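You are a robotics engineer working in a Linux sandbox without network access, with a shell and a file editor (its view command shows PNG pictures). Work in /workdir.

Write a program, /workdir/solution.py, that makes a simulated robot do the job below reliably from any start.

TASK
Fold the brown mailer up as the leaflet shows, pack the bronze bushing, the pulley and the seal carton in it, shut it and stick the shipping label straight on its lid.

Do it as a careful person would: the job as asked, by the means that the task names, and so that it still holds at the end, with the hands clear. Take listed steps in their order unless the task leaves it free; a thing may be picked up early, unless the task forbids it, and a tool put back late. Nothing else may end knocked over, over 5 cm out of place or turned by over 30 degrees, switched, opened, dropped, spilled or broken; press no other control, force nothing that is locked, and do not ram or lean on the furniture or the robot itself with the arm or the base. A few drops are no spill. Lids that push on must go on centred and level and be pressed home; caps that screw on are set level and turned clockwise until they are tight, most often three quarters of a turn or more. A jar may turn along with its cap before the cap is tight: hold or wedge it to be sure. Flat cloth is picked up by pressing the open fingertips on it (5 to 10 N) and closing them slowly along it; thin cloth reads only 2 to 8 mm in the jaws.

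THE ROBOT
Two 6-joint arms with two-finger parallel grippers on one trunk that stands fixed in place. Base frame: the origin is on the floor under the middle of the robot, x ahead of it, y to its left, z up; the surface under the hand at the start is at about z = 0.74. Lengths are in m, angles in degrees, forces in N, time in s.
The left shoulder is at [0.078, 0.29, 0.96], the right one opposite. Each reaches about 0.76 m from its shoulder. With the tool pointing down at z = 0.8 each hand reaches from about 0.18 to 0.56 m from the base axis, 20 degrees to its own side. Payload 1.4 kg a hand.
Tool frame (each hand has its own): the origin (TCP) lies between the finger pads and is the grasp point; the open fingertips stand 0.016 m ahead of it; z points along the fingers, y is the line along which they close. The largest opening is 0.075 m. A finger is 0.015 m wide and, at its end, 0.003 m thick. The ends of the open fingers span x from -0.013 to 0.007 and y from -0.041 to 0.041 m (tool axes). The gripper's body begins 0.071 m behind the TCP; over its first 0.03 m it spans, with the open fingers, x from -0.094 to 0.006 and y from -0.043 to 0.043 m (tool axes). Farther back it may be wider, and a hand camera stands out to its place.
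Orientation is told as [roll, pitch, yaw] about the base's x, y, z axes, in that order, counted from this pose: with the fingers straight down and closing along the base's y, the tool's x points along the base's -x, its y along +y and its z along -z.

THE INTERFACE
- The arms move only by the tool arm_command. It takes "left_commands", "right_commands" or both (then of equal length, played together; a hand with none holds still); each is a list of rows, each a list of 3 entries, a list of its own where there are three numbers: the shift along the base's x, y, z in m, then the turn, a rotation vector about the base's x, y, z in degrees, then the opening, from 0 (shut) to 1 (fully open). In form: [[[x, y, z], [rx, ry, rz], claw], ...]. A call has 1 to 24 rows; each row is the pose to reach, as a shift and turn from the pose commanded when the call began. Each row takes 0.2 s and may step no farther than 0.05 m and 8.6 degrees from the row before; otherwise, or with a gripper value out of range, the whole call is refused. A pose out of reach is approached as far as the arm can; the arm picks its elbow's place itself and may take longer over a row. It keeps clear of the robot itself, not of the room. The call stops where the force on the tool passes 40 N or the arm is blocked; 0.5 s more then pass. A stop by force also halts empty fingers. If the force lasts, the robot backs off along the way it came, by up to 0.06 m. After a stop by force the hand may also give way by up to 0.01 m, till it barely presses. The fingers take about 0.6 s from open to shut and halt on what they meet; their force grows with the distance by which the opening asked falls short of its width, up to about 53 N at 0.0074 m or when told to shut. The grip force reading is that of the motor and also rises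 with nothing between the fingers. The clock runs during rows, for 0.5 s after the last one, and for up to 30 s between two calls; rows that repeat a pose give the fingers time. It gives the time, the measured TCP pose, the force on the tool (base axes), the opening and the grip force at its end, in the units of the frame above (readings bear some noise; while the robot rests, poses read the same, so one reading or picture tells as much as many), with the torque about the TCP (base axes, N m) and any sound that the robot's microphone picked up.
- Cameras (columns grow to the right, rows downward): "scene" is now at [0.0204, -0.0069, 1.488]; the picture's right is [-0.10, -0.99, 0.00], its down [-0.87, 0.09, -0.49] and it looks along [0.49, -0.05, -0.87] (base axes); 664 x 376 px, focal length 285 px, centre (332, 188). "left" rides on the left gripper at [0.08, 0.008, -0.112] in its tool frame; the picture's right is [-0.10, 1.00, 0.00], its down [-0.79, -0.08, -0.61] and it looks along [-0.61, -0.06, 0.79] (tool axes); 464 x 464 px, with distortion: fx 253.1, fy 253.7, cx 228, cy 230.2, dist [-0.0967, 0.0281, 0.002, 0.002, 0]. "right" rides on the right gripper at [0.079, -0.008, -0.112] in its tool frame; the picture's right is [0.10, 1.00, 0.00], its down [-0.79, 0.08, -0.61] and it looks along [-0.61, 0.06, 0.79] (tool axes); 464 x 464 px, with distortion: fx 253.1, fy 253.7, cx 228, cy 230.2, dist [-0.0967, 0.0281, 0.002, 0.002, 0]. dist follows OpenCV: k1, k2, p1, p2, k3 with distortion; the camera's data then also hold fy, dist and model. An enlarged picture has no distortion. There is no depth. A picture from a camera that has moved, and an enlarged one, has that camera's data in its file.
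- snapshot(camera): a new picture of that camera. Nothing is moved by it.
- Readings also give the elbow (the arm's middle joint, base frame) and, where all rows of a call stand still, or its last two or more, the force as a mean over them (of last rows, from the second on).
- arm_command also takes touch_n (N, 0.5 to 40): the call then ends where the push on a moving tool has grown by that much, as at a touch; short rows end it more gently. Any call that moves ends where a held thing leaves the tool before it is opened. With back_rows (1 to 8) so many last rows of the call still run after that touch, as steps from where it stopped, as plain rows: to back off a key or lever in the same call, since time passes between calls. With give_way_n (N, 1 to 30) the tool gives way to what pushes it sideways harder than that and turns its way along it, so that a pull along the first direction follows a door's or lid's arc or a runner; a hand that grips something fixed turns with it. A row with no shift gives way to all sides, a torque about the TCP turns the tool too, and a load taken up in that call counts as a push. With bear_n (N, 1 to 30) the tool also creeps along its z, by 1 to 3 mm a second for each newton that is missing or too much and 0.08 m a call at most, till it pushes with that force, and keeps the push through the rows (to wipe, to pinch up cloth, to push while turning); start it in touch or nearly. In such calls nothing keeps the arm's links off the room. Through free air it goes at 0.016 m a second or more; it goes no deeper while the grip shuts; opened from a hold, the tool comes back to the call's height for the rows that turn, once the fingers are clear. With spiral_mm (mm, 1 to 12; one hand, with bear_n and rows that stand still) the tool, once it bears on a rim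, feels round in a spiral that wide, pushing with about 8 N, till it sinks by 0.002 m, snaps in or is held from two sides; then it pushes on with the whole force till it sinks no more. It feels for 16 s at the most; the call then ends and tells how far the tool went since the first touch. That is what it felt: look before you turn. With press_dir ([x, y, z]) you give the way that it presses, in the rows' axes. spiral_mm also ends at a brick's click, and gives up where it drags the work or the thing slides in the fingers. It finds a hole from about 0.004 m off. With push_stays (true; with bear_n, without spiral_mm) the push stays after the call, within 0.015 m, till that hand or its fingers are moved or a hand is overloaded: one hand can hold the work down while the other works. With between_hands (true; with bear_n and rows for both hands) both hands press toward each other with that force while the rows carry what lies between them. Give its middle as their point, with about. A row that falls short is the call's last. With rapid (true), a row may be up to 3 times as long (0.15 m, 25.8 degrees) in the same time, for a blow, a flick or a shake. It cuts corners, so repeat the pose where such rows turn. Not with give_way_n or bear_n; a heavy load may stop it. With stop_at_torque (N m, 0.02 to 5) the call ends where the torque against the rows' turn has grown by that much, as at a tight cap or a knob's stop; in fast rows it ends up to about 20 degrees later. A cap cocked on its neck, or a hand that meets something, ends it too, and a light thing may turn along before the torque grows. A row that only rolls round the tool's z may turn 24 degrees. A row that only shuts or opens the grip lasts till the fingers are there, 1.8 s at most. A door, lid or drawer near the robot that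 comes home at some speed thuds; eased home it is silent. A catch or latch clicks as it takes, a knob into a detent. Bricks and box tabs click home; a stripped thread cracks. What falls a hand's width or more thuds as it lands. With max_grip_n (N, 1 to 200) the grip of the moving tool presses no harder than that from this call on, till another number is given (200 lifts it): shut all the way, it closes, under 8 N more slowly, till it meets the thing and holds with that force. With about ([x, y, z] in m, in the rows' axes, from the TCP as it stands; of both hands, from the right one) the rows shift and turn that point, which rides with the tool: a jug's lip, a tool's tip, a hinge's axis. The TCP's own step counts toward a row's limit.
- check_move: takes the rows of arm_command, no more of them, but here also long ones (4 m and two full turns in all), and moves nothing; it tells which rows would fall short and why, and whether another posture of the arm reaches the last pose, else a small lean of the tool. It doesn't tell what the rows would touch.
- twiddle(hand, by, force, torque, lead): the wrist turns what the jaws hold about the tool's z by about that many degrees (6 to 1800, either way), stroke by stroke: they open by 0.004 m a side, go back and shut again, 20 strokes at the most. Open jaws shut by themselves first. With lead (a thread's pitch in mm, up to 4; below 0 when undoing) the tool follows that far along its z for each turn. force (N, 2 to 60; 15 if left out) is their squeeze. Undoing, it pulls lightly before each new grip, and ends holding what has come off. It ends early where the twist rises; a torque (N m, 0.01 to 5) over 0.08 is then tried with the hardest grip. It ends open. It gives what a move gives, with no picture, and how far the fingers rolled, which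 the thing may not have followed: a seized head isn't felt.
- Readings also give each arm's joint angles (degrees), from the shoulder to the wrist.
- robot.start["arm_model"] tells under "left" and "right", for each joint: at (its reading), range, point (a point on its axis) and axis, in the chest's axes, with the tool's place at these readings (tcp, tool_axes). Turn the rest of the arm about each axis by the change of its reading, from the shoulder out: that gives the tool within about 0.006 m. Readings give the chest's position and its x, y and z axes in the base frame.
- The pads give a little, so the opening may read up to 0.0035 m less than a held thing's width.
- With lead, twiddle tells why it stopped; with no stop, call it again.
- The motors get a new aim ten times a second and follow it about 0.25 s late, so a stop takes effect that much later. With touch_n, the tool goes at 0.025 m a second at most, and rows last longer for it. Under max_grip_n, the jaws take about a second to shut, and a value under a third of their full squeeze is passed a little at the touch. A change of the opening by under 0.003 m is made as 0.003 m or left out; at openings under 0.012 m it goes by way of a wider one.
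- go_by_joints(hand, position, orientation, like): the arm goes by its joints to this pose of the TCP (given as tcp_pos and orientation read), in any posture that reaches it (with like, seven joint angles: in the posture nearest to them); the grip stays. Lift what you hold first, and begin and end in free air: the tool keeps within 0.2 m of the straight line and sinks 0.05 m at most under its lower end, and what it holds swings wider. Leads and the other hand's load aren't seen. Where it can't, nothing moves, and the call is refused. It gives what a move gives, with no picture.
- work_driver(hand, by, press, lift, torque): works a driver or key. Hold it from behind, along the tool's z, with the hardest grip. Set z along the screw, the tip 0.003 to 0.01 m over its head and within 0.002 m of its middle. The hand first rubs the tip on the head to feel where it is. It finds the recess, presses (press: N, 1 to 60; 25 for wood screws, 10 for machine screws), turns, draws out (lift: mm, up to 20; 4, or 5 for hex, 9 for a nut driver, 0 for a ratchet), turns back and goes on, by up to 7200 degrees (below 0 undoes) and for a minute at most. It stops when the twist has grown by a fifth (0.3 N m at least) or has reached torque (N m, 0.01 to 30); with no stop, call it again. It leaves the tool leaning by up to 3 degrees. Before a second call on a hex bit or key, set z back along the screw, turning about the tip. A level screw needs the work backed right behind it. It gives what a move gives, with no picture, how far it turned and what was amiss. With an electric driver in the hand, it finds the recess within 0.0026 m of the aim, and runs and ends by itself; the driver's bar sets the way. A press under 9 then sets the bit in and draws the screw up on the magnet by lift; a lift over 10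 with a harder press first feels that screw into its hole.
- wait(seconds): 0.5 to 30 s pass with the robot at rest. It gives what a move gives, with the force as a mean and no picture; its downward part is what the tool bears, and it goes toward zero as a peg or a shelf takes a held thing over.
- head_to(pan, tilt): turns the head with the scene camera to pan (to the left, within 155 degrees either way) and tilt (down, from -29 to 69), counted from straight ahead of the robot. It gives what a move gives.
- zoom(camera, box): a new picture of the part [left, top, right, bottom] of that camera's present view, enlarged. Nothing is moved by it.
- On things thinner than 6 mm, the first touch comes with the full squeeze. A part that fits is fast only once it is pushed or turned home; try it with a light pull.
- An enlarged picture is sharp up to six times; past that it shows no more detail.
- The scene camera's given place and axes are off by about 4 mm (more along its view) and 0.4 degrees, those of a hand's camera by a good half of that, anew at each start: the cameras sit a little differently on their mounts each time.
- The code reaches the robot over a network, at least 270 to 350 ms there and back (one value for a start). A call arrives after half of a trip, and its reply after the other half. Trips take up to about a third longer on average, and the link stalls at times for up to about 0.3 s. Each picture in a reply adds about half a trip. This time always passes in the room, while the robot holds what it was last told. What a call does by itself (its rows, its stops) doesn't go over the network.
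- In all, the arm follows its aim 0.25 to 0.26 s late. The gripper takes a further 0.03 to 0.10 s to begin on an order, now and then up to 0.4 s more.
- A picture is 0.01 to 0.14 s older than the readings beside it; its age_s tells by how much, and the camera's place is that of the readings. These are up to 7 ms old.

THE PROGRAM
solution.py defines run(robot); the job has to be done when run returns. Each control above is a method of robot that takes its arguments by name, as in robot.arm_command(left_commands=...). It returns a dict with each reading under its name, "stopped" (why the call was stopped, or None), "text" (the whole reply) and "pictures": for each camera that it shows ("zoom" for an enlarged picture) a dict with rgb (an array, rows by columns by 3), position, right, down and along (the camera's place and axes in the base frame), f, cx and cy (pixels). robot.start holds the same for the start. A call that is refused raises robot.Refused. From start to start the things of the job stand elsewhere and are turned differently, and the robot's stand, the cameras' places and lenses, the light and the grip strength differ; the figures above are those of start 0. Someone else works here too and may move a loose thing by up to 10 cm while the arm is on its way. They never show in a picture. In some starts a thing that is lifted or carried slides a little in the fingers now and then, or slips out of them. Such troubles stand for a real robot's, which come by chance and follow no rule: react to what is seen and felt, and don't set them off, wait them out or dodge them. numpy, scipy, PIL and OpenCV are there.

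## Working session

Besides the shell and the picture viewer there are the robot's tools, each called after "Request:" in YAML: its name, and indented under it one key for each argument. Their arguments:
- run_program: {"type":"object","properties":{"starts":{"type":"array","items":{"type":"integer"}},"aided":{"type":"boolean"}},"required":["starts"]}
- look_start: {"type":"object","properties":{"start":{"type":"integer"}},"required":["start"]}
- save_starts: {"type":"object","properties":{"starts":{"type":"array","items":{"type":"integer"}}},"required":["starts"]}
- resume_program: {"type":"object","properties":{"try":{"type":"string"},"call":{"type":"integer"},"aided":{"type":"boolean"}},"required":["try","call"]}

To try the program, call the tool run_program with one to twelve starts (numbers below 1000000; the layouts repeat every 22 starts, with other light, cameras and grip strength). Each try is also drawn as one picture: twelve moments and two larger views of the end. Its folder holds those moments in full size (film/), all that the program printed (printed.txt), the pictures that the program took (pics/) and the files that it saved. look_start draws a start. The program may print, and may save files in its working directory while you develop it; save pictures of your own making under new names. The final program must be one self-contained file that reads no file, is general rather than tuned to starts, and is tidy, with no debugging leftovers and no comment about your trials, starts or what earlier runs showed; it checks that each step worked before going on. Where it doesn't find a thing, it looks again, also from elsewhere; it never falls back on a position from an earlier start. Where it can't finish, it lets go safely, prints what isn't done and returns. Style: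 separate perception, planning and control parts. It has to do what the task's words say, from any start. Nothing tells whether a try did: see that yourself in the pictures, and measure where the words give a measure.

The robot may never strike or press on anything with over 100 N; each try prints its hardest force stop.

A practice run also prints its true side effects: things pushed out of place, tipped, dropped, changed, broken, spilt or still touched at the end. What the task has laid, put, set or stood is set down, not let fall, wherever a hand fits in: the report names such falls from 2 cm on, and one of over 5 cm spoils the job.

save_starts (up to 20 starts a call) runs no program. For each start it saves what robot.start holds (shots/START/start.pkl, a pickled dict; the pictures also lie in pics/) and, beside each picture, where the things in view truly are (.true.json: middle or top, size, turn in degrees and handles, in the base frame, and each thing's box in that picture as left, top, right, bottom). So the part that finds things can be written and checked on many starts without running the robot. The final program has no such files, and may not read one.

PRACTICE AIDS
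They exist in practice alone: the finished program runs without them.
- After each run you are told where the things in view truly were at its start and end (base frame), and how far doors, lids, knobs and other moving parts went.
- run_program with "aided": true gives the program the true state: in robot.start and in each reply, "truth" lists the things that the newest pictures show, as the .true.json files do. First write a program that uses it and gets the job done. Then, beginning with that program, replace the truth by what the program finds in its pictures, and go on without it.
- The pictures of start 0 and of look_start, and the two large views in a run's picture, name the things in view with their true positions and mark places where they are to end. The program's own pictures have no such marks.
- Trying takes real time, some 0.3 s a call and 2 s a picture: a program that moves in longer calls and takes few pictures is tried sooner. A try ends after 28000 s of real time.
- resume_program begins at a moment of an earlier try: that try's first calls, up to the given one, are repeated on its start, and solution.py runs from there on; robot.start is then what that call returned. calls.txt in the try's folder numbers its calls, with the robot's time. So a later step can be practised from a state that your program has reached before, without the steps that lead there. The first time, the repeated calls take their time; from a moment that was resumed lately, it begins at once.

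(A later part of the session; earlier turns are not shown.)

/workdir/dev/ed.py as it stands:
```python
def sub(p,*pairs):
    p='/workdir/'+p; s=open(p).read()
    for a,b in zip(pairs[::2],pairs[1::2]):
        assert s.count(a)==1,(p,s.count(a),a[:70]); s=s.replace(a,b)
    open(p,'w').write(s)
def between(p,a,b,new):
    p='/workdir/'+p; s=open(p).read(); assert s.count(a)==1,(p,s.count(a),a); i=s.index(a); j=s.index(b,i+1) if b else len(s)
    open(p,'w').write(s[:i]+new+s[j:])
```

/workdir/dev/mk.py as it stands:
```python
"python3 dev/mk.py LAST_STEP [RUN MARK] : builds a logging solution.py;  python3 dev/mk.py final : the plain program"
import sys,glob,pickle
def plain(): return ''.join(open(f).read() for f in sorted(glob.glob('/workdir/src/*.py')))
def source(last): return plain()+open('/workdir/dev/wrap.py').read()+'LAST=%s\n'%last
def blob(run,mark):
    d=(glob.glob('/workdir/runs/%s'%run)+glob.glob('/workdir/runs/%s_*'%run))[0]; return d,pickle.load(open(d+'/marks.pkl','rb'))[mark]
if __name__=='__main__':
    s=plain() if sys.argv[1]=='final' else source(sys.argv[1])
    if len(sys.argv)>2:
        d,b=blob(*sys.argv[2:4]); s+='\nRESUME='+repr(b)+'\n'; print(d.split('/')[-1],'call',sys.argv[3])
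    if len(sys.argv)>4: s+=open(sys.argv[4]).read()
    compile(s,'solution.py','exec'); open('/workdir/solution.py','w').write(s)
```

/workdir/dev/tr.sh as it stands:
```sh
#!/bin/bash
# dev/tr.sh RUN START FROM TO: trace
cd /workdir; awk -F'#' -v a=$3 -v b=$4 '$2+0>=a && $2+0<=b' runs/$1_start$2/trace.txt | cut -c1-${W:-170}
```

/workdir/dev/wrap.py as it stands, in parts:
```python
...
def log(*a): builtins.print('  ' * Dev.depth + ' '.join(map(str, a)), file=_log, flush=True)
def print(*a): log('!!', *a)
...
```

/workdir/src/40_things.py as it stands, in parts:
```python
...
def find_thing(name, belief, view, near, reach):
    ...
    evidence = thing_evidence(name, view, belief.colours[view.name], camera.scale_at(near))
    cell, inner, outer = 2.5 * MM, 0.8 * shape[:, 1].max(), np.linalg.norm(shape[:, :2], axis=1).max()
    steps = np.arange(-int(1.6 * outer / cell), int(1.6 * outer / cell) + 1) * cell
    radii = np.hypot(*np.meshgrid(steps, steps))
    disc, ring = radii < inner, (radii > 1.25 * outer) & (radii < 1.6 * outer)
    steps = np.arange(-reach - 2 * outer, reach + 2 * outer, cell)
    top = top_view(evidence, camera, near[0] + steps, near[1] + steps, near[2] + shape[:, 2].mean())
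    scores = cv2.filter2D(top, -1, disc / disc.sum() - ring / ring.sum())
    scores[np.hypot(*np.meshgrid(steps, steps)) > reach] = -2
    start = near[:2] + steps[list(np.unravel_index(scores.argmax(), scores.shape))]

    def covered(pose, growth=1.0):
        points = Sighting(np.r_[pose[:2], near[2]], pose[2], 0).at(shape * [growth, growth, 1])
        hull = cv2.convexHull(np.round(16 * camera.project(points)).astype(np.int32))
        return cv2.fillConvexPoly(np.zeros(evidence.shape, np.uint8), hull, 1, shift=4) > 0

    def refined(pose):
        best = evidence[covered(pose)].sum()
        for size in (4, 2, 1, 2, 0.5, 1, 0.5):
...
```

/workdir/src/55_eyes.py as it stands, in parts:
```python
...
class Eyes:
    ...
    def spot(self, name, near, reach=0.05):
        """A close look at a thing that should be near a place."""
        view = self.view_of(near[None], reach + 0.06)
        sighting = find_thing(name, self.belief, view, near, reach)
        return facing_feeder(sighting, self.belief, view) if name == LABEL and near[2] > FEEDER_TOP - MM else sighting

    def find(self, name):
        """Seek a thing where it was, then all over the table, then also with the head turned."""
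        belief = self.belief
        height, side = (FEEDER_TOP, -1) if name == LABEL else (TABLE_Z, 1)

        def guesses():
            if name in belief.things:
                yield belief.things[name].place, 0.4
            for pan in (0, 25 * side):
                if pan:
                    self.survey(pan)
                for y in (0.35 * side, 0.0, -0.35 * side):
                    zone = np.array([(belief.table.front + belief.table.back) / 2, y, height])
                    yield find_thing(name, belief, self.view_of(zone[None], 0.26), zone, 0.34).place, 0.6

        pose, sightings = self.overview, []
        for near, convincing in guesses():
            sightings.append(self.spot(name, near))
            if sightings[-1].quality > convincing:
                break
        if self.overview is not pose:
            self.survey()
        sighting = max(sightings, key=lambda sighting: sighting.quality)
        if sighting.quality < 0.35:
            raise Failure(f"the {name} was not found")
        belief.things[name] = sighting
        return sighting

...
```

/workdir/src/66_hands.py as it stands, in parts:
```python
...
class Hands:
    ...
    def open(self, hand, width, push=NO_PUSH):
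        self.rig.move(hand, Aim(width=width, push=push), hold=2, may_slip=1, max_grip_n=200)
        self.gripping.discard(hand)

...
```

View /workdir/tmp/a.png

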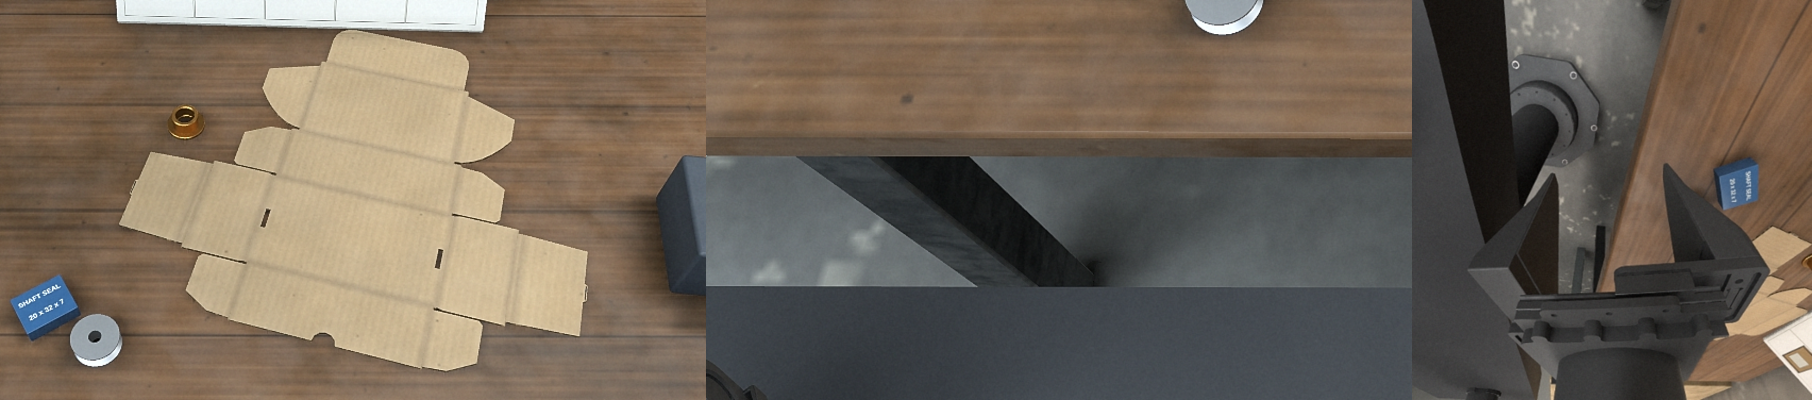

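```bash
cd /workdir && python3 - <<'E'
import re,glob,numpy as np,collections
rows=collections.defaultdict(list)
for f in glob.glob('runs/11[0-8]_start*/log.txt'):
    step=''
    for l in open(f):
        if '==' in l: step=l.split('==')[1][:12]
        m=re.search(r'(spot|hand) (.+?) p\d+ \((-?\d+),(-?\d+),(-?\d+)\) q(-?[\d.]+) true \((-?\d+),(-?\d+),(-?\d+)',l)
        if m:
            e=np.hypot(int(m[3])-int(m[7]),int(m[4])-int(m[8]))
            rows[(m[1],m[2],step,e<12)].append((float(m[6]),f.split('/')[1],e))
for k in sorted(rows):
    q=np.array([r[0] for r in rows[k]])
    print(k,len(q),'min %.2f p10 %.2f med %.2f max %.2f'%(q.min(),np.percentile(q,10),np.median(q),q.max()), [(r[0],r[1],int(r[2])) for r in sorted(rows[k],reverse=not k[3])[:3]] if (not k[3] and q.max()>.3) or (k[3] and q.min()<.6) else '')
E
```

```text
('hand', 'bronze bushing', ' laying out ', np.False_) 3 min 0.73 p10 0.76 med 0.90 max 0.93 [(0.93, '110_start36', 13), (0.9, '110_start36', 12), (0.73, '110_start31', 17)]
('hand', 'bronze bushing', ' laying out ', np.True_) 12 min 0.62 p10 0.64 med 0.73 max 0.94 
('hand', 'bronze bushing', ' making room', np.False_) 1 min 0.71 p10 0.71 med 0.71 max 0.71 [(0.71, '118_start21', 14)]
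('hand', 'bronze bushing', ' making room', np.True_) 49 min 0.57 p10 0.66 med 0.74 max 0.99 [(0.57, '114_start4', 4), (0.59, '114_start111', 3), (0.6, '115_start111', 4)]
('hand', 'bronze bushing', ' packing the', np.False_) 1 min 0.79 p10 0.79 med 0.79 max 0.79 [(0.79, '110_start31', 16)]
('hand', 'bronze bushing', ' packing the', np.True_) 35 min 0.62 p10 0.71 med 0.80 max 0.91 
('hand', 'pulley', ' laying out ', np.False_) 3 min 0.85 p10 0.85 med 0.85 max 0.94 [(0.94, '110_start31', 18), (0.85, '110_start4', 14), (0.85, '110_start4', 13)]
('hand', 'pulley', ' laying out ', np.True_) 7 min 0.59 p10 0.69 med 0.88 max 0.94 [(0.59, '110_start21', 4), (0.75, '110_start29', 3), (0.76, '110_start32', 5)]
('hand', 'pulley', ' making room', np.True_) 52 min 0.53 p10 0.63 med 0.89 max 0.95 [(0.53, '116_start213', 5), (0.57, '118_start213', 6), (0.58, '116_start21', 2)]
('hand', 'pulley', ' packing the', np.False_) 1 min 0.95 p10 0.95 med 0.95 max 0.95 [(0.95, '110_start31', 18)]
('hand', 'pulley', ' packing the', np.True_) 32 min 0.73 p10 0.93 med 0.94 max 0.96 
('hand', 'seal carton', ' laying out ', np.False_) 1 min 0.88 p10 0.88 med 0.88 max 0.88 [(0.88, '110_start21', 12)]
('hand', 'seal carton', ' laying out ', np.True_) 8 min 0.78 p10 0.82 med 0.87 max 0.90 
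('hand', 'seal carton', ' making room', np.True_) 46 min 0.54 p10 0.76 med 0.87 max 0.91 [(0.54, '116_start209', 2), (0.63, '118_start209', 1), (0.72, '116_start217', 2)]
('hand', 'seal carton', ' packing the', np.True_) 32 min 0.65 p10 0.84 med 0.87 max 0.94 
('hand', 'shipping label', ' sticking th', np.False_) 1 min 0.98 p10 0.98 med 0.98 max 0.98 [(0.98, '110_start31', 14)]
('hand', 'shipping label', ' sticking th', np.True_) 27 min 0.97 p10 0.99 med 0.99 max 1.00 
('spot', 'bronze bushing', ' finding the', np.False_) 1 min 0.85 p10 0.85 med 0.85 max 0.85 [(0.85, '110_start31', 13)]
('spot', 'bronze bushing', ' finding the', np.True_) 62 min 0.79 p10 0.84 med 0.94 max 0.98 
('spot', 'bronze bushing', ' laying out ', np.False_) 2 min 0.84 p10 0.85 med 0.90 max 0.96 [(0.96, '110_start31', 13), (0.84, '110_start31', 13)]
('spot', 'bronze bushing', ' laying out ', np.True_) 23 min 0.82 p10 0.91 med 0.95 max 0.98 
('spot', 'bronze bushing', ' making room', np.False_) 10 min -0.80 p10 -0.79 med 0.00 max 0.00 
('spot', 'bronze bushing', ' making room', np.True_) 92 min 0.80 p10 0.91 med 0.95 max 0.99 
('spot', 'bronze bushing', ' packing the', np.False_) 10 min -0.60 p10 -0.54 med 0.32 max 0.96 [(0.96, '110_start31', 13), (0.8, '110_start31', 13), (0.79, '110_start31', 13)]
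('spot', 'bronze bushing', ' packing the', np.True_) 93 min 0.70 p10 0.75 med 0.80 max 0.98 
('spot', 'pulley', ' finding the', np.False_) 3 min 0.09 p10 0.11 med 0.17 max 0.93 [(0.93, '110_start31', 13), (0.17, '110_start35', 695), (0.09, '110_start35', 742)]
('spot', 'pulley', ' finding the', np.True_) 66 min 0.46 p10 0.93 med 0.94 max 0.95 [(0.46, '110_start35', 1), (0.46, '110_start35', 1), (0.47, '110_start35', 2)]
('spot', 'pulley', ' laying out ', np.False_) 2 min 0.93 p10 0.93 med 0.94 max 0.94 [(0.94, '110_start31', 13), (0.93, '110_start31', 12)]
('spot', 'pulley', ' laying out ', np.True_) 20 min 0.92 p10 0.93 med 0.94 max 0.95 
('spot', 'pulley', ' making room', np.False_) 4 min 0.48 p10 0.48 med 0.48 max 0.49 [(0.49, '118_start132', 142), (0.49, '118_start132', 142), (0.48, '118_start132', 141)]
('spot', 'pulley', ' making room', np.True_) 93 min 0.85 p10 0.93 med 0.94 max 0.95 
('spot', 'pulley', ' packing the', np.False_) 3 min 0.93 p10 0.93 med 0.94 max 0.94 [(0.94, '110_start31', 13), (0.94, '110_start31', 12), (0.93, '110_start31', 12)]
('spot', 'pulley', ' packing the', np.True_) 90 min 0.87 p10 0.91 med 0.93 max 0.95 
('spot', 'seal carton', ' finding the', np.False_) 1 min 0.86 p10 0.86 med 0.86 max 0.86 [(0.86, '110_start31', 13)]
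('spot', 'seal carton', ' finding the', np.True_) 63 min 0.70 p10 0.83 med 0.86 max 0.91 
('spot', 'seal carton', ' laying out ', np.False_) 2 min 0.86 p10 0.86 med 0.86 max 0.87 [(0.87, '110_start31', 12), (0.86, '110_start31', 13)]
('spot', 'seal carton', ' laying out ', np.True_) 16 min 0.79 p10 0.81 med 0.85 max 0.89 
('spot', 'seal carton', ' making room', np.True_) 91 min 0.70 p10 0.82 med 0.86 max 0.90 
('spot', 'seal carton', ' packing the', np.False_) 4 min -1.00 p10 -0.44 med 0.86 max 0.87 [(0.87, '110_start31', 12), (0.87, '110_start31', 12), (0.85, '110_start31', 12)]
('spot', 'seal carton', ' packing the', np.True_) 87 min 0.63 p10 0.74 med 0.82 max 0.89 
('spot', 'shipping label', ' finding the', np.True_) 64 min 0.99 p10 0.99 med 0.99 max 1.00 
('spot', 'shipping label', ' sticking th', np.False_) 29 min -0.92 p10 -0.84 med -0.70 max 0.99 [(0.99, '110_start31', 13), (-0.43, '118_start203', 280), (-0.49, '115_start127', 412)]
('spot', 'shipping label', ' sticking th', np.True_) 55 min 0.99 p10 0.99 med 0.99 max 1.00 
```

```bash
cd /workdir && python3 - <<'E'
import sys; sys.path.insert(0,'dev')
from ed import *
sub('src/40_things.py','''    scores[np.hypot(*np.meshgrid(steps, steps)) > reach] = -2
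''','''    scores[np.hypot(*np.meshgrid(steps, steps)) > reach] = -2
    scores[near[0] + steps < belief.table.front - 0.01] = -2
''')
sub('src/55_eyes.py','''                yield belief.things[name].place, 0.4
''','''                yield belief.things[name].place
''','''zone, 0.34).place, 0.6
''','''zone, 0.34).place
''','''        for near, convincing in guesses():
            sightings.append(self.spot(name, near))
            if sightings[-1].quality > convincing:
''','''        for near in guesses():
            sightings.append(self.spot(name, near))
            if sightings[-1].quality > 0.6:
''')
E
for s in 124 203 209 21 204 217 218 213 210; do echo "=== $s"; grep -n "Trouble" -B1 runs/118_start$s/log.txt | cut -c1-200 | head -14; done
```

```text
=== 124
165-  #745 EXTRA {'stopped': 'stopped in row 6 (left hand): the held thing left the tool; the commanded pose is now the measured one'}
166:!! Trouble with packing the pulley: stopped in row 6 (left hand): the held thing left the tool; the commanded pose is now the measured one
--
172-  #757 hand pulley p122 (381,474,63) q0.95 true (383,473,748,-21) tilt 0
173:!! Trouble with packing the pulley: the pulley is not square in the grip
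=== 203
164-  #740 hand pulley p118 (265,580,53) q0.95 true (268,575,748,82) tilt 0
165:!! Trouble with packing the pulley: the pulley is not square in the grip
--
192-  #820 hand bronze bushing p141 NONE true (402,434,749,164) tilt 0
193:!! Trouble with packing the bronze bushing: the bronze bushing may have been moved
=== 209
14-  #64 EXTRA {'stopped': 'stopped in row 10 (left hand): the held thing left the tool; the commanded pose is now the measured one'}
15:!! Trouble with setting the bronze bushing aside: stopped in row 10 (left hand): the held thing left the tool; the commanded pose is now the measured one
--
44-    #168 glance p46 2s (423,34,-6) d(-1,1,-0)  
45:  !! Trouble with dragging the blank: the left hand cannot reach [0.6 0.2 0.7]
=== 21
20-  #73 hand bronze bushing p28 (508,264,45) q0.66 true (506,258,749,156) tilt 0
21:!! Trouble with setting the bronze bushing aside: the bronze bushing is not square in the grip
--
29-  #109 EXTRA {'stopped': 'stopped in row 5 (left hand): the held thing left the tool; the commanded pose is now the measured one'}
30:!! Trouble with setting the bronze bushing aside: stopped in row 5 (left hand): the held thing left the tool; the commanded pose is now the measured one
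=== 204
55-  #208 EXTRA {'stopped': 'stopped in row 5 (left hand): the force on the tool passed its limit at 43 N (the readings are from after the stop); the commanded pose is now the measured one'}
56:!! Trouble with the front wall: stopped in row 5 (left hand): the force on the tool passed its limit at 43 N (the readings are from after the stop); the commanded pose is now the measured one
--
141-  #709 glance p108 1s (397,133,-90) d(2,-1,0)  
142:!! Trouble with the left side wall: the left hand cannot reach [0.4 0.3 0.8]
=== 217
54-  #199 EXTRA {'stopped': 'stopped in row 12 (left hand): the force on the tool passed its limit at 45 N (the readings are from after the stop); the commanded pose is now the measured one'}
55:!! Trouble with the front wall: stopped in row 12 (left hand): the force on the tool passed its limit at 45 N (the readings are from after the stop); the commanded pose is now the measured one
=== 218
48-  #185 EXTRA {'stopped': 'stopped in row 12 (left hand): the force on the tool passed its limit at 40 N (the readings are from after the stop); the commanded pose is now the measured one'}
49:!! Trouble with the front wall: stopped in row 12 (left hand): the force on the tool passed its limit at 40 N (the readings are from after the stop); the commanded pose is now the measured one
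=== 213
133-  #627 EXTRA {'stopped': 'stopped in row 14 (left hand): the arm was blocked; the commanded pose is now the measured one'}
134:!! Trouble with the left side wall: stopped in row 14 (left hand): the arm was blocked; the commanded pose is now the measured one
=== 210
38-    #140 glance p40 2s (410,-15,57) d(1,-1,0)  
39:  !! Trouble with dragging the blank: the left hand cannot reach [0.5 0.1 0.7]
--
127-  #597 glance p115 1s (400,141,-90) d(1,-1,-0)  
128:!! Trouble with the left side wall: the left hand is held up
```

```bash
cd /workdir && cat dev/dd.sh; python3 dev/mk.py 8 && (time bash dev/dd.sh 118_start218) 2>&1 | tail -5; tail -12 tmp/dry_118_start218.txt | cut -c1-160
```

```text
#!/bin/bash
# dev/dd.sh RUN_startN [LAST] [python]: dry run from the end of the bearings
cd /workdir; m=$(grep -m1 "== laying out\|== making room" runs/$1/log.txt | grep -o "^#[0-9]*" | tr -d '#')
OMP_NUM_THREADS=1 OPENBLAS_NUM_THREADS=1 timeout 560 python3 dev/dry.py $1 $m ${2:-8} "Dev.step=1;$3" > tmp/dry_$1.txt 2>&1

real	1m22.809s
user	1m13.359s
sys	0m5.464s
#545 == shutting the lid (74 s)
#545 > the lid
  plan left z [0.34, 0.16, -0.93] x [-0.9, 0.1, -0.3] cost 2.2
#574 > the lid
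#582 == sticking the label on (78 s)
label at yaw -90 [8, 52, 1] take lean 46 cost 0.8
label at yaw -65 [0, 52, 1] take lean 45 cost 0.4
#582 > taking the label
  label at yaw -90 [8, 52, 1] take lean 46 cost 0.8
#593 > laying the label
#608 > pressing the label on
ok 627 82 s
```

```bash
cd /workdir && bash dev/tr.sh 118 124 733 762; bash dev/tr.sh 118 209 55 66;  bash dev/tr.sh 118 21 72 110
```

```text
#734 l [-504 -48 80] lag[1 -0 0] F[-1 0 1] w75  
#736 l [-502 -51 21] lag[-1 2 3] F[0 0 0] w75  
#737 l [-504 -48 9] lag[0 -2 0] F[-1 -0 2] w75  
#738 l [-502 -51 8] lag[-1 1 1] F[0 0 1] w75  
#739 l [-504 -50 8] lag[0 1 1] F[-0 -1 1] w75  
#740 l [-504 -49 4] lag[0 -1 -6] F[2 1 8] w75  
#741 l [-504 -50 5] lag[0 1 -1] F[0 2 0] w75  
#742 l [-502 -52 5] lag[-1 3 -0] F[-1 1 0] w42  
#743 l [-503 -52 5] lag[-1 3 -0] F[-1 1 0] w42  
#744 l [-502 -52 31] lag[-1 2 4] F[-1 0 -2] w42  
#745 l [-406 -25 69] lag[0 0 0] F[0 1 -2] w0  
#746 l [-406 -25 69] lag[0 1 0] F[-0 -1 0] w15  
#747 l [-400 -27 144] lag[2 2 -0] F[-1 -0 -1] w15  
#748 l [-470 -154 217] lag[-1 2 3] F[-0 0 -2] w15  
#751 r [530 -159 221] lag[-1 -1 -1] F[-1 -2 1] w0  
#756 l [-445 -31 80] lag[2 0 -0] F[-0 -0 1] w75  
#758 l [-444 -36 24] lag[-0 6 1] F[-1 -0 1] w75  
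#759 l [-445 -33 9] lag[1 2 0] F[1 -0 0] w75  
#760 l [-445 -32 8] lag[1 1 1] F[0 -1 2] w75  
#761 l [-443 -33 7] lag[-0 2 2] F[1 -2 1] w75  
#762 l [-444 -30 7] lag[1 -1 2] F[0 -2 2] w75  
#55 l [164 -187 23] lag[1 -3 1] F[-1 -0 1] w75  
#56 l [163 -188 8] lag[2 -2 1] F[-1 1 2] w75  
#57 l [166 -190 7] lag[-1 0 2] F[0 1 1] w75  
#58 l [166 -190 1] lag[-1 -1 -3] F[0 1 7] w75  
#59 l [168 -187 4] lag[-3 -3 4] F[-0 -0 -2] w75  
#60 l [164 -192 10] lag[-1 -1 0] F[1 3 -0] w75  
#61 l [164 -192 10] lag[-1 -1 0] F[1 2 0] w27  
#62 l [163 -192 10] lag[-1 -0 0] F[2 1 -0] w27  
#63 l [168 -189 36] lag[-3 -2 6] F[-0 -1 -3] w27  
#64 l [436 -215 42] lag[0 0 0] F[0 -1 -0] w0  
#65 l [436 -215 41] lag[-0 -0 1] F[-0 1 -0] w15  
#66 l [436 -213 115] lag[-1 -1 1] F[-1 -1 -1] w15  
#72 l [188 365 84] lag[1 1 3] F[-4 2 -0] w75  
#74 l [190 368 22] lag[2 1 1] F[-0 -0 1] w75  
#75 l [192 368 9] lag[1 1 0] F[-1 -1 1] w75  
#76 l [193 369 9] lag[-0 0 0] F[-0 -2 1] w75  
#77 l [190 371 -1] lag[2 -2 -1] F[-2 -1 7] w75  
#78 l [188 373 2] lag[5 -4 4] F[-1 0 -2] w75  
#79 l [196 367 9] lag[-0 0 -1] F[-3 2 -0] w75  
#80 l [195 367 9] lag[0 -0 -0] F[-3 2 0] w0  
#81 l [196 367 9] lag[-1 -1 -1] F[-2 2 1] w0  
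#82 l [196 367 9] lag[-1 -1 -1] F[-3 2 1] w15  
#83 l [196 368 85] lag[1 -1 -1] F[0 -1 -2] w15  
#85 l [71 694 221] lag[2 -3 -1] F[1 1 0] w15  
#88 r [-363 -212 220] lag[1 2 -0] F[-1 1 0] w0  
#96 l [277 378 84] lag[3 2 3] F[-6 3 -1] w75  
#98 l [284 386 23] lag[4 -1 1] F[-1 0 1] w75  
#99 l [287 385 6] lag[2 1 3] F[-1 -0 1] w75  
#100 l [287 387 6] lag[2 -1 3] F[-3 1 1] w75  
#101 l [288 388 5] lag[2 -1 4] F[-3 1 1] w75  
#102 l [291 387 5] lag[-1 -1 4] F[-2 0 1] w75  
#103 l [289 388 -0] lag[1 -1 -2] F[-4 2 6] w75  
#104 l [289 388 3] lag[1 -2 4] F[1 -1 -2] w75  
#105 l [289 387 7] lag[1 -2 2] F[-2 0 -2] w75  
#106 l [289 388 8] lag[1 -3 1] F[-1 1 -0] w27  
#107 l [289 388 9] lag[1 -2 0] F[1 0 0] w27  
#108 l [288 390 36] lag[2 -3 6] F[3 -2 -2] w27  
#109 l [279 511 41] lag[0 0 0] F[-1 0 -0] w0  
#110 l [279 511 41] lag[-0 0 -0] F[0 0 -1] w15  
```

```bash
cd /workdir && ls runs/118_start124; tail -5 runs/118_start124/printed.txt; grep -n "stopped in row 6" runs/118_start124/calls.txt | head -3 | cut -c1-400
```

```text
calls.txt
film
film.png
log.txt
marks.pkl
pics
printed.txt
solution.py
trace.txt
views.pkl
```

```bash
cd /workdir && cat src/62_strokes.py
```

```text
# ======================================================================================
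# Planning: attitudes and ways of the hands
# ======================================================================================


class Touch(NamedTuple):
    """A waypoint of a stroke of the shut fingertips, which leaves the tool's attitude to the planner."""
    place: np.ndarray
    mailers: list  # the shapes that the mailer may have by then
    toward: np.ndarray = NO_PUSH  # the way in which the fingertips face the card
    force: float = 0.0
    back: float = 0.0  # how far the tool is drawn back along its length
    attitudes: np.ndarray = None  # the only tool axes allowed


def sample_attitudes(count=110, steepest=72):
    """Tool axes spread evenly over all leans and rolls."""
    leans = np.degrees(np.arccos(np.linspace(1, cos(steepest), count)))
    return np.array([
        leaning((cos(137.5 * n), sin(137.5 * n)), lean, (cos(roll), sin(roll)))
        for n, lean in enumerate(leans) for roll in range(0, 360, 18)
    ])


ATTITUDES = sample_attitudes()
NEARBY_TURNS = Rotation.from_rotvec(np.random.default_rng(0).normal(0, 5 * DEG, (200, 3))).as_matrix()


def tips_for(touch, axes):
    """The fingertips' middle when their leading corner is at a touch's place."""
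    lead = np.tanh(3 * touch.toward @ axes)
    corner = np.stack([1.5 + 5.5 * lead[..., 0], 3 * lead[..., 1], np.full(lead.shape[:-1], touch.back / MM)], -1) * MM
    return touch.place - (axes @ corner[..., None])[..., 0]


def shortfall(room, scale):
    """A cost that grows with the room that is missing, at the worst place and at all of them."""
    missing = (np.minimum(room, 0) / scale) ** 2
    return 0.7 * missing.max(-1) + 0.3 * missing.sum(-1)


def padded(balls):
    """Balls of an arm, grown by their share of the gap that the two arms keep."""
    return np.concatenate([balls[..., :3], balls[..., 3:] + np.minimum(1.4 * balls[..., 3:], 0.02)], -1)


def strain(chain, joints, push):
    """The cost of a push: the soft joints have to be commanded far beyond their posture."""
    bend = chain.push_torques(joints, push) / SERVO_STIFFNESS
    commanded = chain.balls(joints + bend, 0.0)[:-12]
    return ((np.linalg.norm(bend) / (15 * DEG)) ** 2 + shortfall(room_to_body(commanded), 2.5 * MM)
            + (max(4 - chain.margin(joints + bend), 0) / 1.5) ** 2)


def clear_of(aim):
    """Where a hand waits before it takes an aim, and after it."""
    return raised(drawn_back(aim, 0.05), 0.02)._replace(push=NO_PUSH)


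def require_room(hand, cost, limit=150):
    if cost > limit:
        raise Failure(f"the {hand} hand has no room for its work")


class Planner:
    """Finds attitudes and ways that keep an arm within its reach and off everything that it is not to touch."""

    def __init__(self, arms, belief):
        self.arms, self.belief = arms, belief
        self.target = None  # the thing that a hand is to come close to

    def obstacles(self):
        """Balls that fill what stands on the table."""
        balls = [np.zeros(4)]
        for name, sighting in self.belief.things.items():
            if name == LABEL:
                rows = (0.025, 0.05, 0.085) if name == self.target else (-0.02, 0.01, 0.05, 0.085)
                balls += [np.r_[sighting.at((x, y, -0.023)), 0.022 if name == self.target else 0.03] for x in (-0.04, 0, 0.04) for y in rows]
            elif name != self.target and is_inside(self.belief.mailer(), sighting):
                balls += [np.r_[point, 0.0] for point in sighting.at(SHAPES[name] * [0.65, 0.65, 0] + 8 * MM * UP)]
            elif name != self.target:
                balls.append(np.r_[sighting.place, 0.025])
        return np.array(balls)

    def idle(self, hand):
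        """The balls of an arm at rest."""
        return self.swept(hand, [rest_aim(hand)])

    def costs(self, hand, tips, axes, width, mailers, others=None, caution=1.0, leeway=0.0):
        """How bad poses are (under 1: good, over 20: unfit), and their joint readings.

        Caution multiplies the room that the hand keeps behind its fingertips; leeway is more room all round, for each pose.
        """
        arm = self.arms[hand]
        others = self.arms[other(hand)].balls() if others is None else others
        joints = arm.postures(tips, axes)
        margins = np.minimum(arm.chain.margin(joints), np.nan_to_num(arm.chain.solve(tips, axes)[:, 2] / DEG) - 22)
        costs, fit = np.full(len(tips), np.inf), margins > 3
        if not fit.any():
            return costs, joints
        shape = hand_balls(width)
        spare, leeway = caution * np.clip(0.12 * (-shape[:, 2] - 4 * MM), 0, 8 * MM), np.broadcast_to(leeway, len(tips))[:, None]
        costs[fit] = (np.maximum(14 - margins[fit], 0) / 4) ** 2 + 0.5 * (1 + axes[fit, 2, 2])
        balls, links = carried(shape, tips[fit], axes[fit]), arm.chain.link_balls(joints[fit])
        numbers = np.flatnonzero(fit)

        def add(cost):
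            """Add to the costs, and drop the poses that have become hopeless."""
            nonlocal numbers, balls, links
            costs[numbers] += cost
            keep = costs[numbers] < 40 + 2 * costs[numbers].min()
            costs[numbers[~keep]] += 1000
            numbers, balls, links = numbers[keep], balls[keep], links[keep]

        def forward():
            return np.concatenate([balls, links[:, :5]], 1)

        def large():
            return np.concatenate([balls[:, shape[:, 3] > 5 * MM], links], 1)

        add(shortfall(balls[..., 2] - balls[..., 3] - 2 * spare / caution - leeway[numbers] - TABLE_Z, 3 * MM) + shortfall(room_to_body(forward()), 4 * MM)
            + shortfall(self.belief.table.back - 0.01 - large()[..., 0] - large()[..., 3], 5 * MM)
            + shortfall(np.linalg.norm(links[:, 5:, :3] - balls[:, -1:, :3], axis=2) - 0.085, 5 * MM))
        rods = [ends @ np.swapaxes(axes[numbers], 1, 2) + tips[numbers, None] for ends in hand_rods(width)]
        add(np.max([shortfall(-m.pierced(*rods), 1.5 * MM) for m in mailers], 0))
        spares = np.r_[spare, [caution * 13 * MM] * 5] + leeway[numbers]
        add(np.max([shortfall(m.distance(forward()[..., :3]) - forward()[..., 3] - spares, 3 * MM) for m in mailers], 0))
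        add(shortfall(gaps(padded(large()), padded(others[others[:, 3] > 5 * MM])), 3 * MM))
        add(shortfall(gaps(forward(), self.obstacles()) - np.maximum(leeway[numbers], 12 * MM), 3 * MM))
        return costs, joints

    def choose(self, hand, sequences, shapes, others=None, penalties=0.0):
        """The cost and the number of the best of some sequences of aims, at whose stages the mailer has given shapes."""
        worst = np.zeros(len(sequences))
        for aims, mailers in zip(zip(*sequences), shapes):
            tips, axes, widths, _ = map(np.array, zip(*aims))
            costs, joints = self.costs(hand, tips, axes, widths.max(), mailers, others)
            costs += [strain(CHAINS[hand], q, aim.push) if aim.push.any() and cost < 100 else 0 for aim, q, cost in zip(aims, joints, costs)]
            worst = np.maximum(worst, costs)
        return (worst + penalties).min(), int((worst + penalties).argmin())

    def stroke(self, hand, phases, others=None):
        """The aims of the best way through the touches, phase by phase."""
        total, postures, history = np.zeros(1), None, []
        for touch in sum(phases, []):
            axes = ATTITUDES if touch.attitudes is None else touch.attitudes
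            tips = tips_for(touch, axes)
            costs, joints = self.costs(hand, tips, axes, 0.0, touch.mailers, others)
            best = np.argsort(costs)[:min(500, (costs < 1000).sum())]
            if len(best) == 0:
                raise Failure(f"the {hand} hand finds no way to {np.round(touch.place, 3)}")
            steps = np.zeros((1, len(best))) if postures is None else cdist(postures, joints[best]) / DEG
            steps = (steps / 22) ** 2 + (np.maximum(steps - 28, 0) / 4) ** 2
            ways = total[:, None] + steps
            total, postures = ways.min(0) + costs[best], joints[best]
            history.append((axes[best], ways.argmin(0), costs[best], tips[best], touch))
        aims, worst, index = [], 0.0, total.argmin()
        for axes, before, costs, tips, touch in history[::-1]:
            aims.append(Aim(tips[index], axes[index], 0.0, touch.force * touch.toward))
            worst, index = max(worst, costs[index]), before[index]
        require_room(hand, worst)
        return [[aims.pop() for _ in phase] for phase in phases]

    def swept(self, hand, aims):
        """The larger balls that an arm fills on its way through aims."""
        arm = self.arms[hand]
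        balls = np.vstack([arm.balls(arm.postures(aim.tip, aim.axes), aim.width) for aim in aims])
        return balls[balls[:, 3] > 5 * MM]

    def hold(self, hand, places, force, mailers, others):
        """The best way to hold the card down at one of some places while the other arm works."""
        chain, options = CHAINS[hand], []

        def rate(place, axes, count):
            tips = tips_for(Touch(place, None, -UP), axes)
            costs, joints = self.costs(hand, tips, axes, 0.0, mailers, others, 1.8)
            best = np.argsort(costs)[:min(count, (costs < 1000).sum())]
            ways_up = [share * (0.02 * UP - 0.05 * axes[best, :, 2]) for share in (0.35, 0.7, 1)]
            costs = costs[best] + np.max([self.costs(hand, tips[best] + way, axes[best], 0.0, mailers[:1], None, 1.8)[0] for way in ways_up], 0)
            for cost, index in zip(costs, best):
                options.append((cost + strain(chain, joints[index], -force * UP), place, Aim(tips[index], axes[index], 0.0)))
            options.sort(key=lambda option: option[0])

        for place in places:
            rate(place, ATTITUDES[ATTITUDES[:, 2, 2] < -cos(52)], 30)
        for _, place, aim in options[:4]:
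            rate(place, NEARBY_TURNS @ aim.axes, 10)
        require_room(hand, options[0][0] if options else np.inf, 600)
        return options[0][2]

    def route(self, hand, aim, low=False):
        """Aims between which the arm can swing joint by joint from where it is to another aim; with a load, low ones."""
        arm, mailers = self.arms[hand], [self.belief.mailer(), self.belief.mailer(self.belief.seen)]
        here, width = arm.aim(), max(aim.width or 0.0, arm.width)
        start, goal = arm.row.wanted, arm.joints_for(aim.tip, aim.axes)
        if goal is None:
            raise Failure(f"the {hand} hand cannot reach {np.round(aim.tip, 3)}")

        def rate(joints):
            tips, axes = arm.poses(joints)
            apart = np.minimum(np.linalg.norm(tips - here.tip, axis=1), np.linalg.norm(tips - aim.tip, axis=1))
            costs = self.costs(hand, tips, axes, width, mailers, leeway=np.clip(0.25 * apart, 0.002, 0.03))[0]
            return np.clip(costs - 1.5, 0, 500) + low * np.maximum(tips[:, 2] - max(here.tip[2], aim.tip[2]) - 0.04, 0) / 0.1

        def edge_cost(first, second):
            return rate(np.linspace(first, second, 3 + int(np.abs(second - first).max() / (4 * DEG)))[1:-1]).sum()

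        if edge_cost(start, goal) < 0.3:
            return [aim]
        handy = [ready_aim(hand)] + [shifted(end, far) for end in (here, aim) for shifted in (raised, drawn_back) for far in (0.04, 0.08, 0.14)]
        handy = np.array([arm.postures(point.tip, point.axes) for point in handy])
        random = np.random.default_rng(0)
        scattered = start + random.uniform(size=(200, 1)) * (goal - start) + random.normal(size=(200, 6)) * [18, 20, 22, 22, 22, 12] * DEG
        handy, scattered = (joints[arm.chain.margin(joints) > 6] for joints in (handy, scattered))
        postures = np.vstack([start, goal, handy, scattered[rate(scattered) <= 0.3 * low][:40]])
        tips, axes = arm.poses(postures)
        return [Aim(tips[number], axes[number], aim.width) for number in cheapest_path(postures, edge_cost)[1:-1]] + [aim]


def cheapest_path(postures, edge_cost, patience=150):
    """The numbers of the postures on the best way from the first to the second; edges are rated as they come up."""
    weights = 0.3 + cdist(postures, postures, "chebyshev") / (40 * DEG)
    rated = np.zeros(weights.shape, bool)
    while True:
        before = dijkstra(np.where(rated | (rated.sum() < 2 * patience), weights, np.inf), indices=0, return_predecessors=True)[1]
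        path = [1]
        while path[0] != 0:
            path.insert(0, before[path[0]])
        unrated = [(a, b) for a, b in zip(path, path[1:]) if not rated[a, b]]
        if not unrated:
            return path
        for a, b in unrated:
            weights[a, b] = weights[b, a] = weights[a, b] + edge_cost(postures[a], postures[b])
            rated[a, b] = rated[b, a] = True
```

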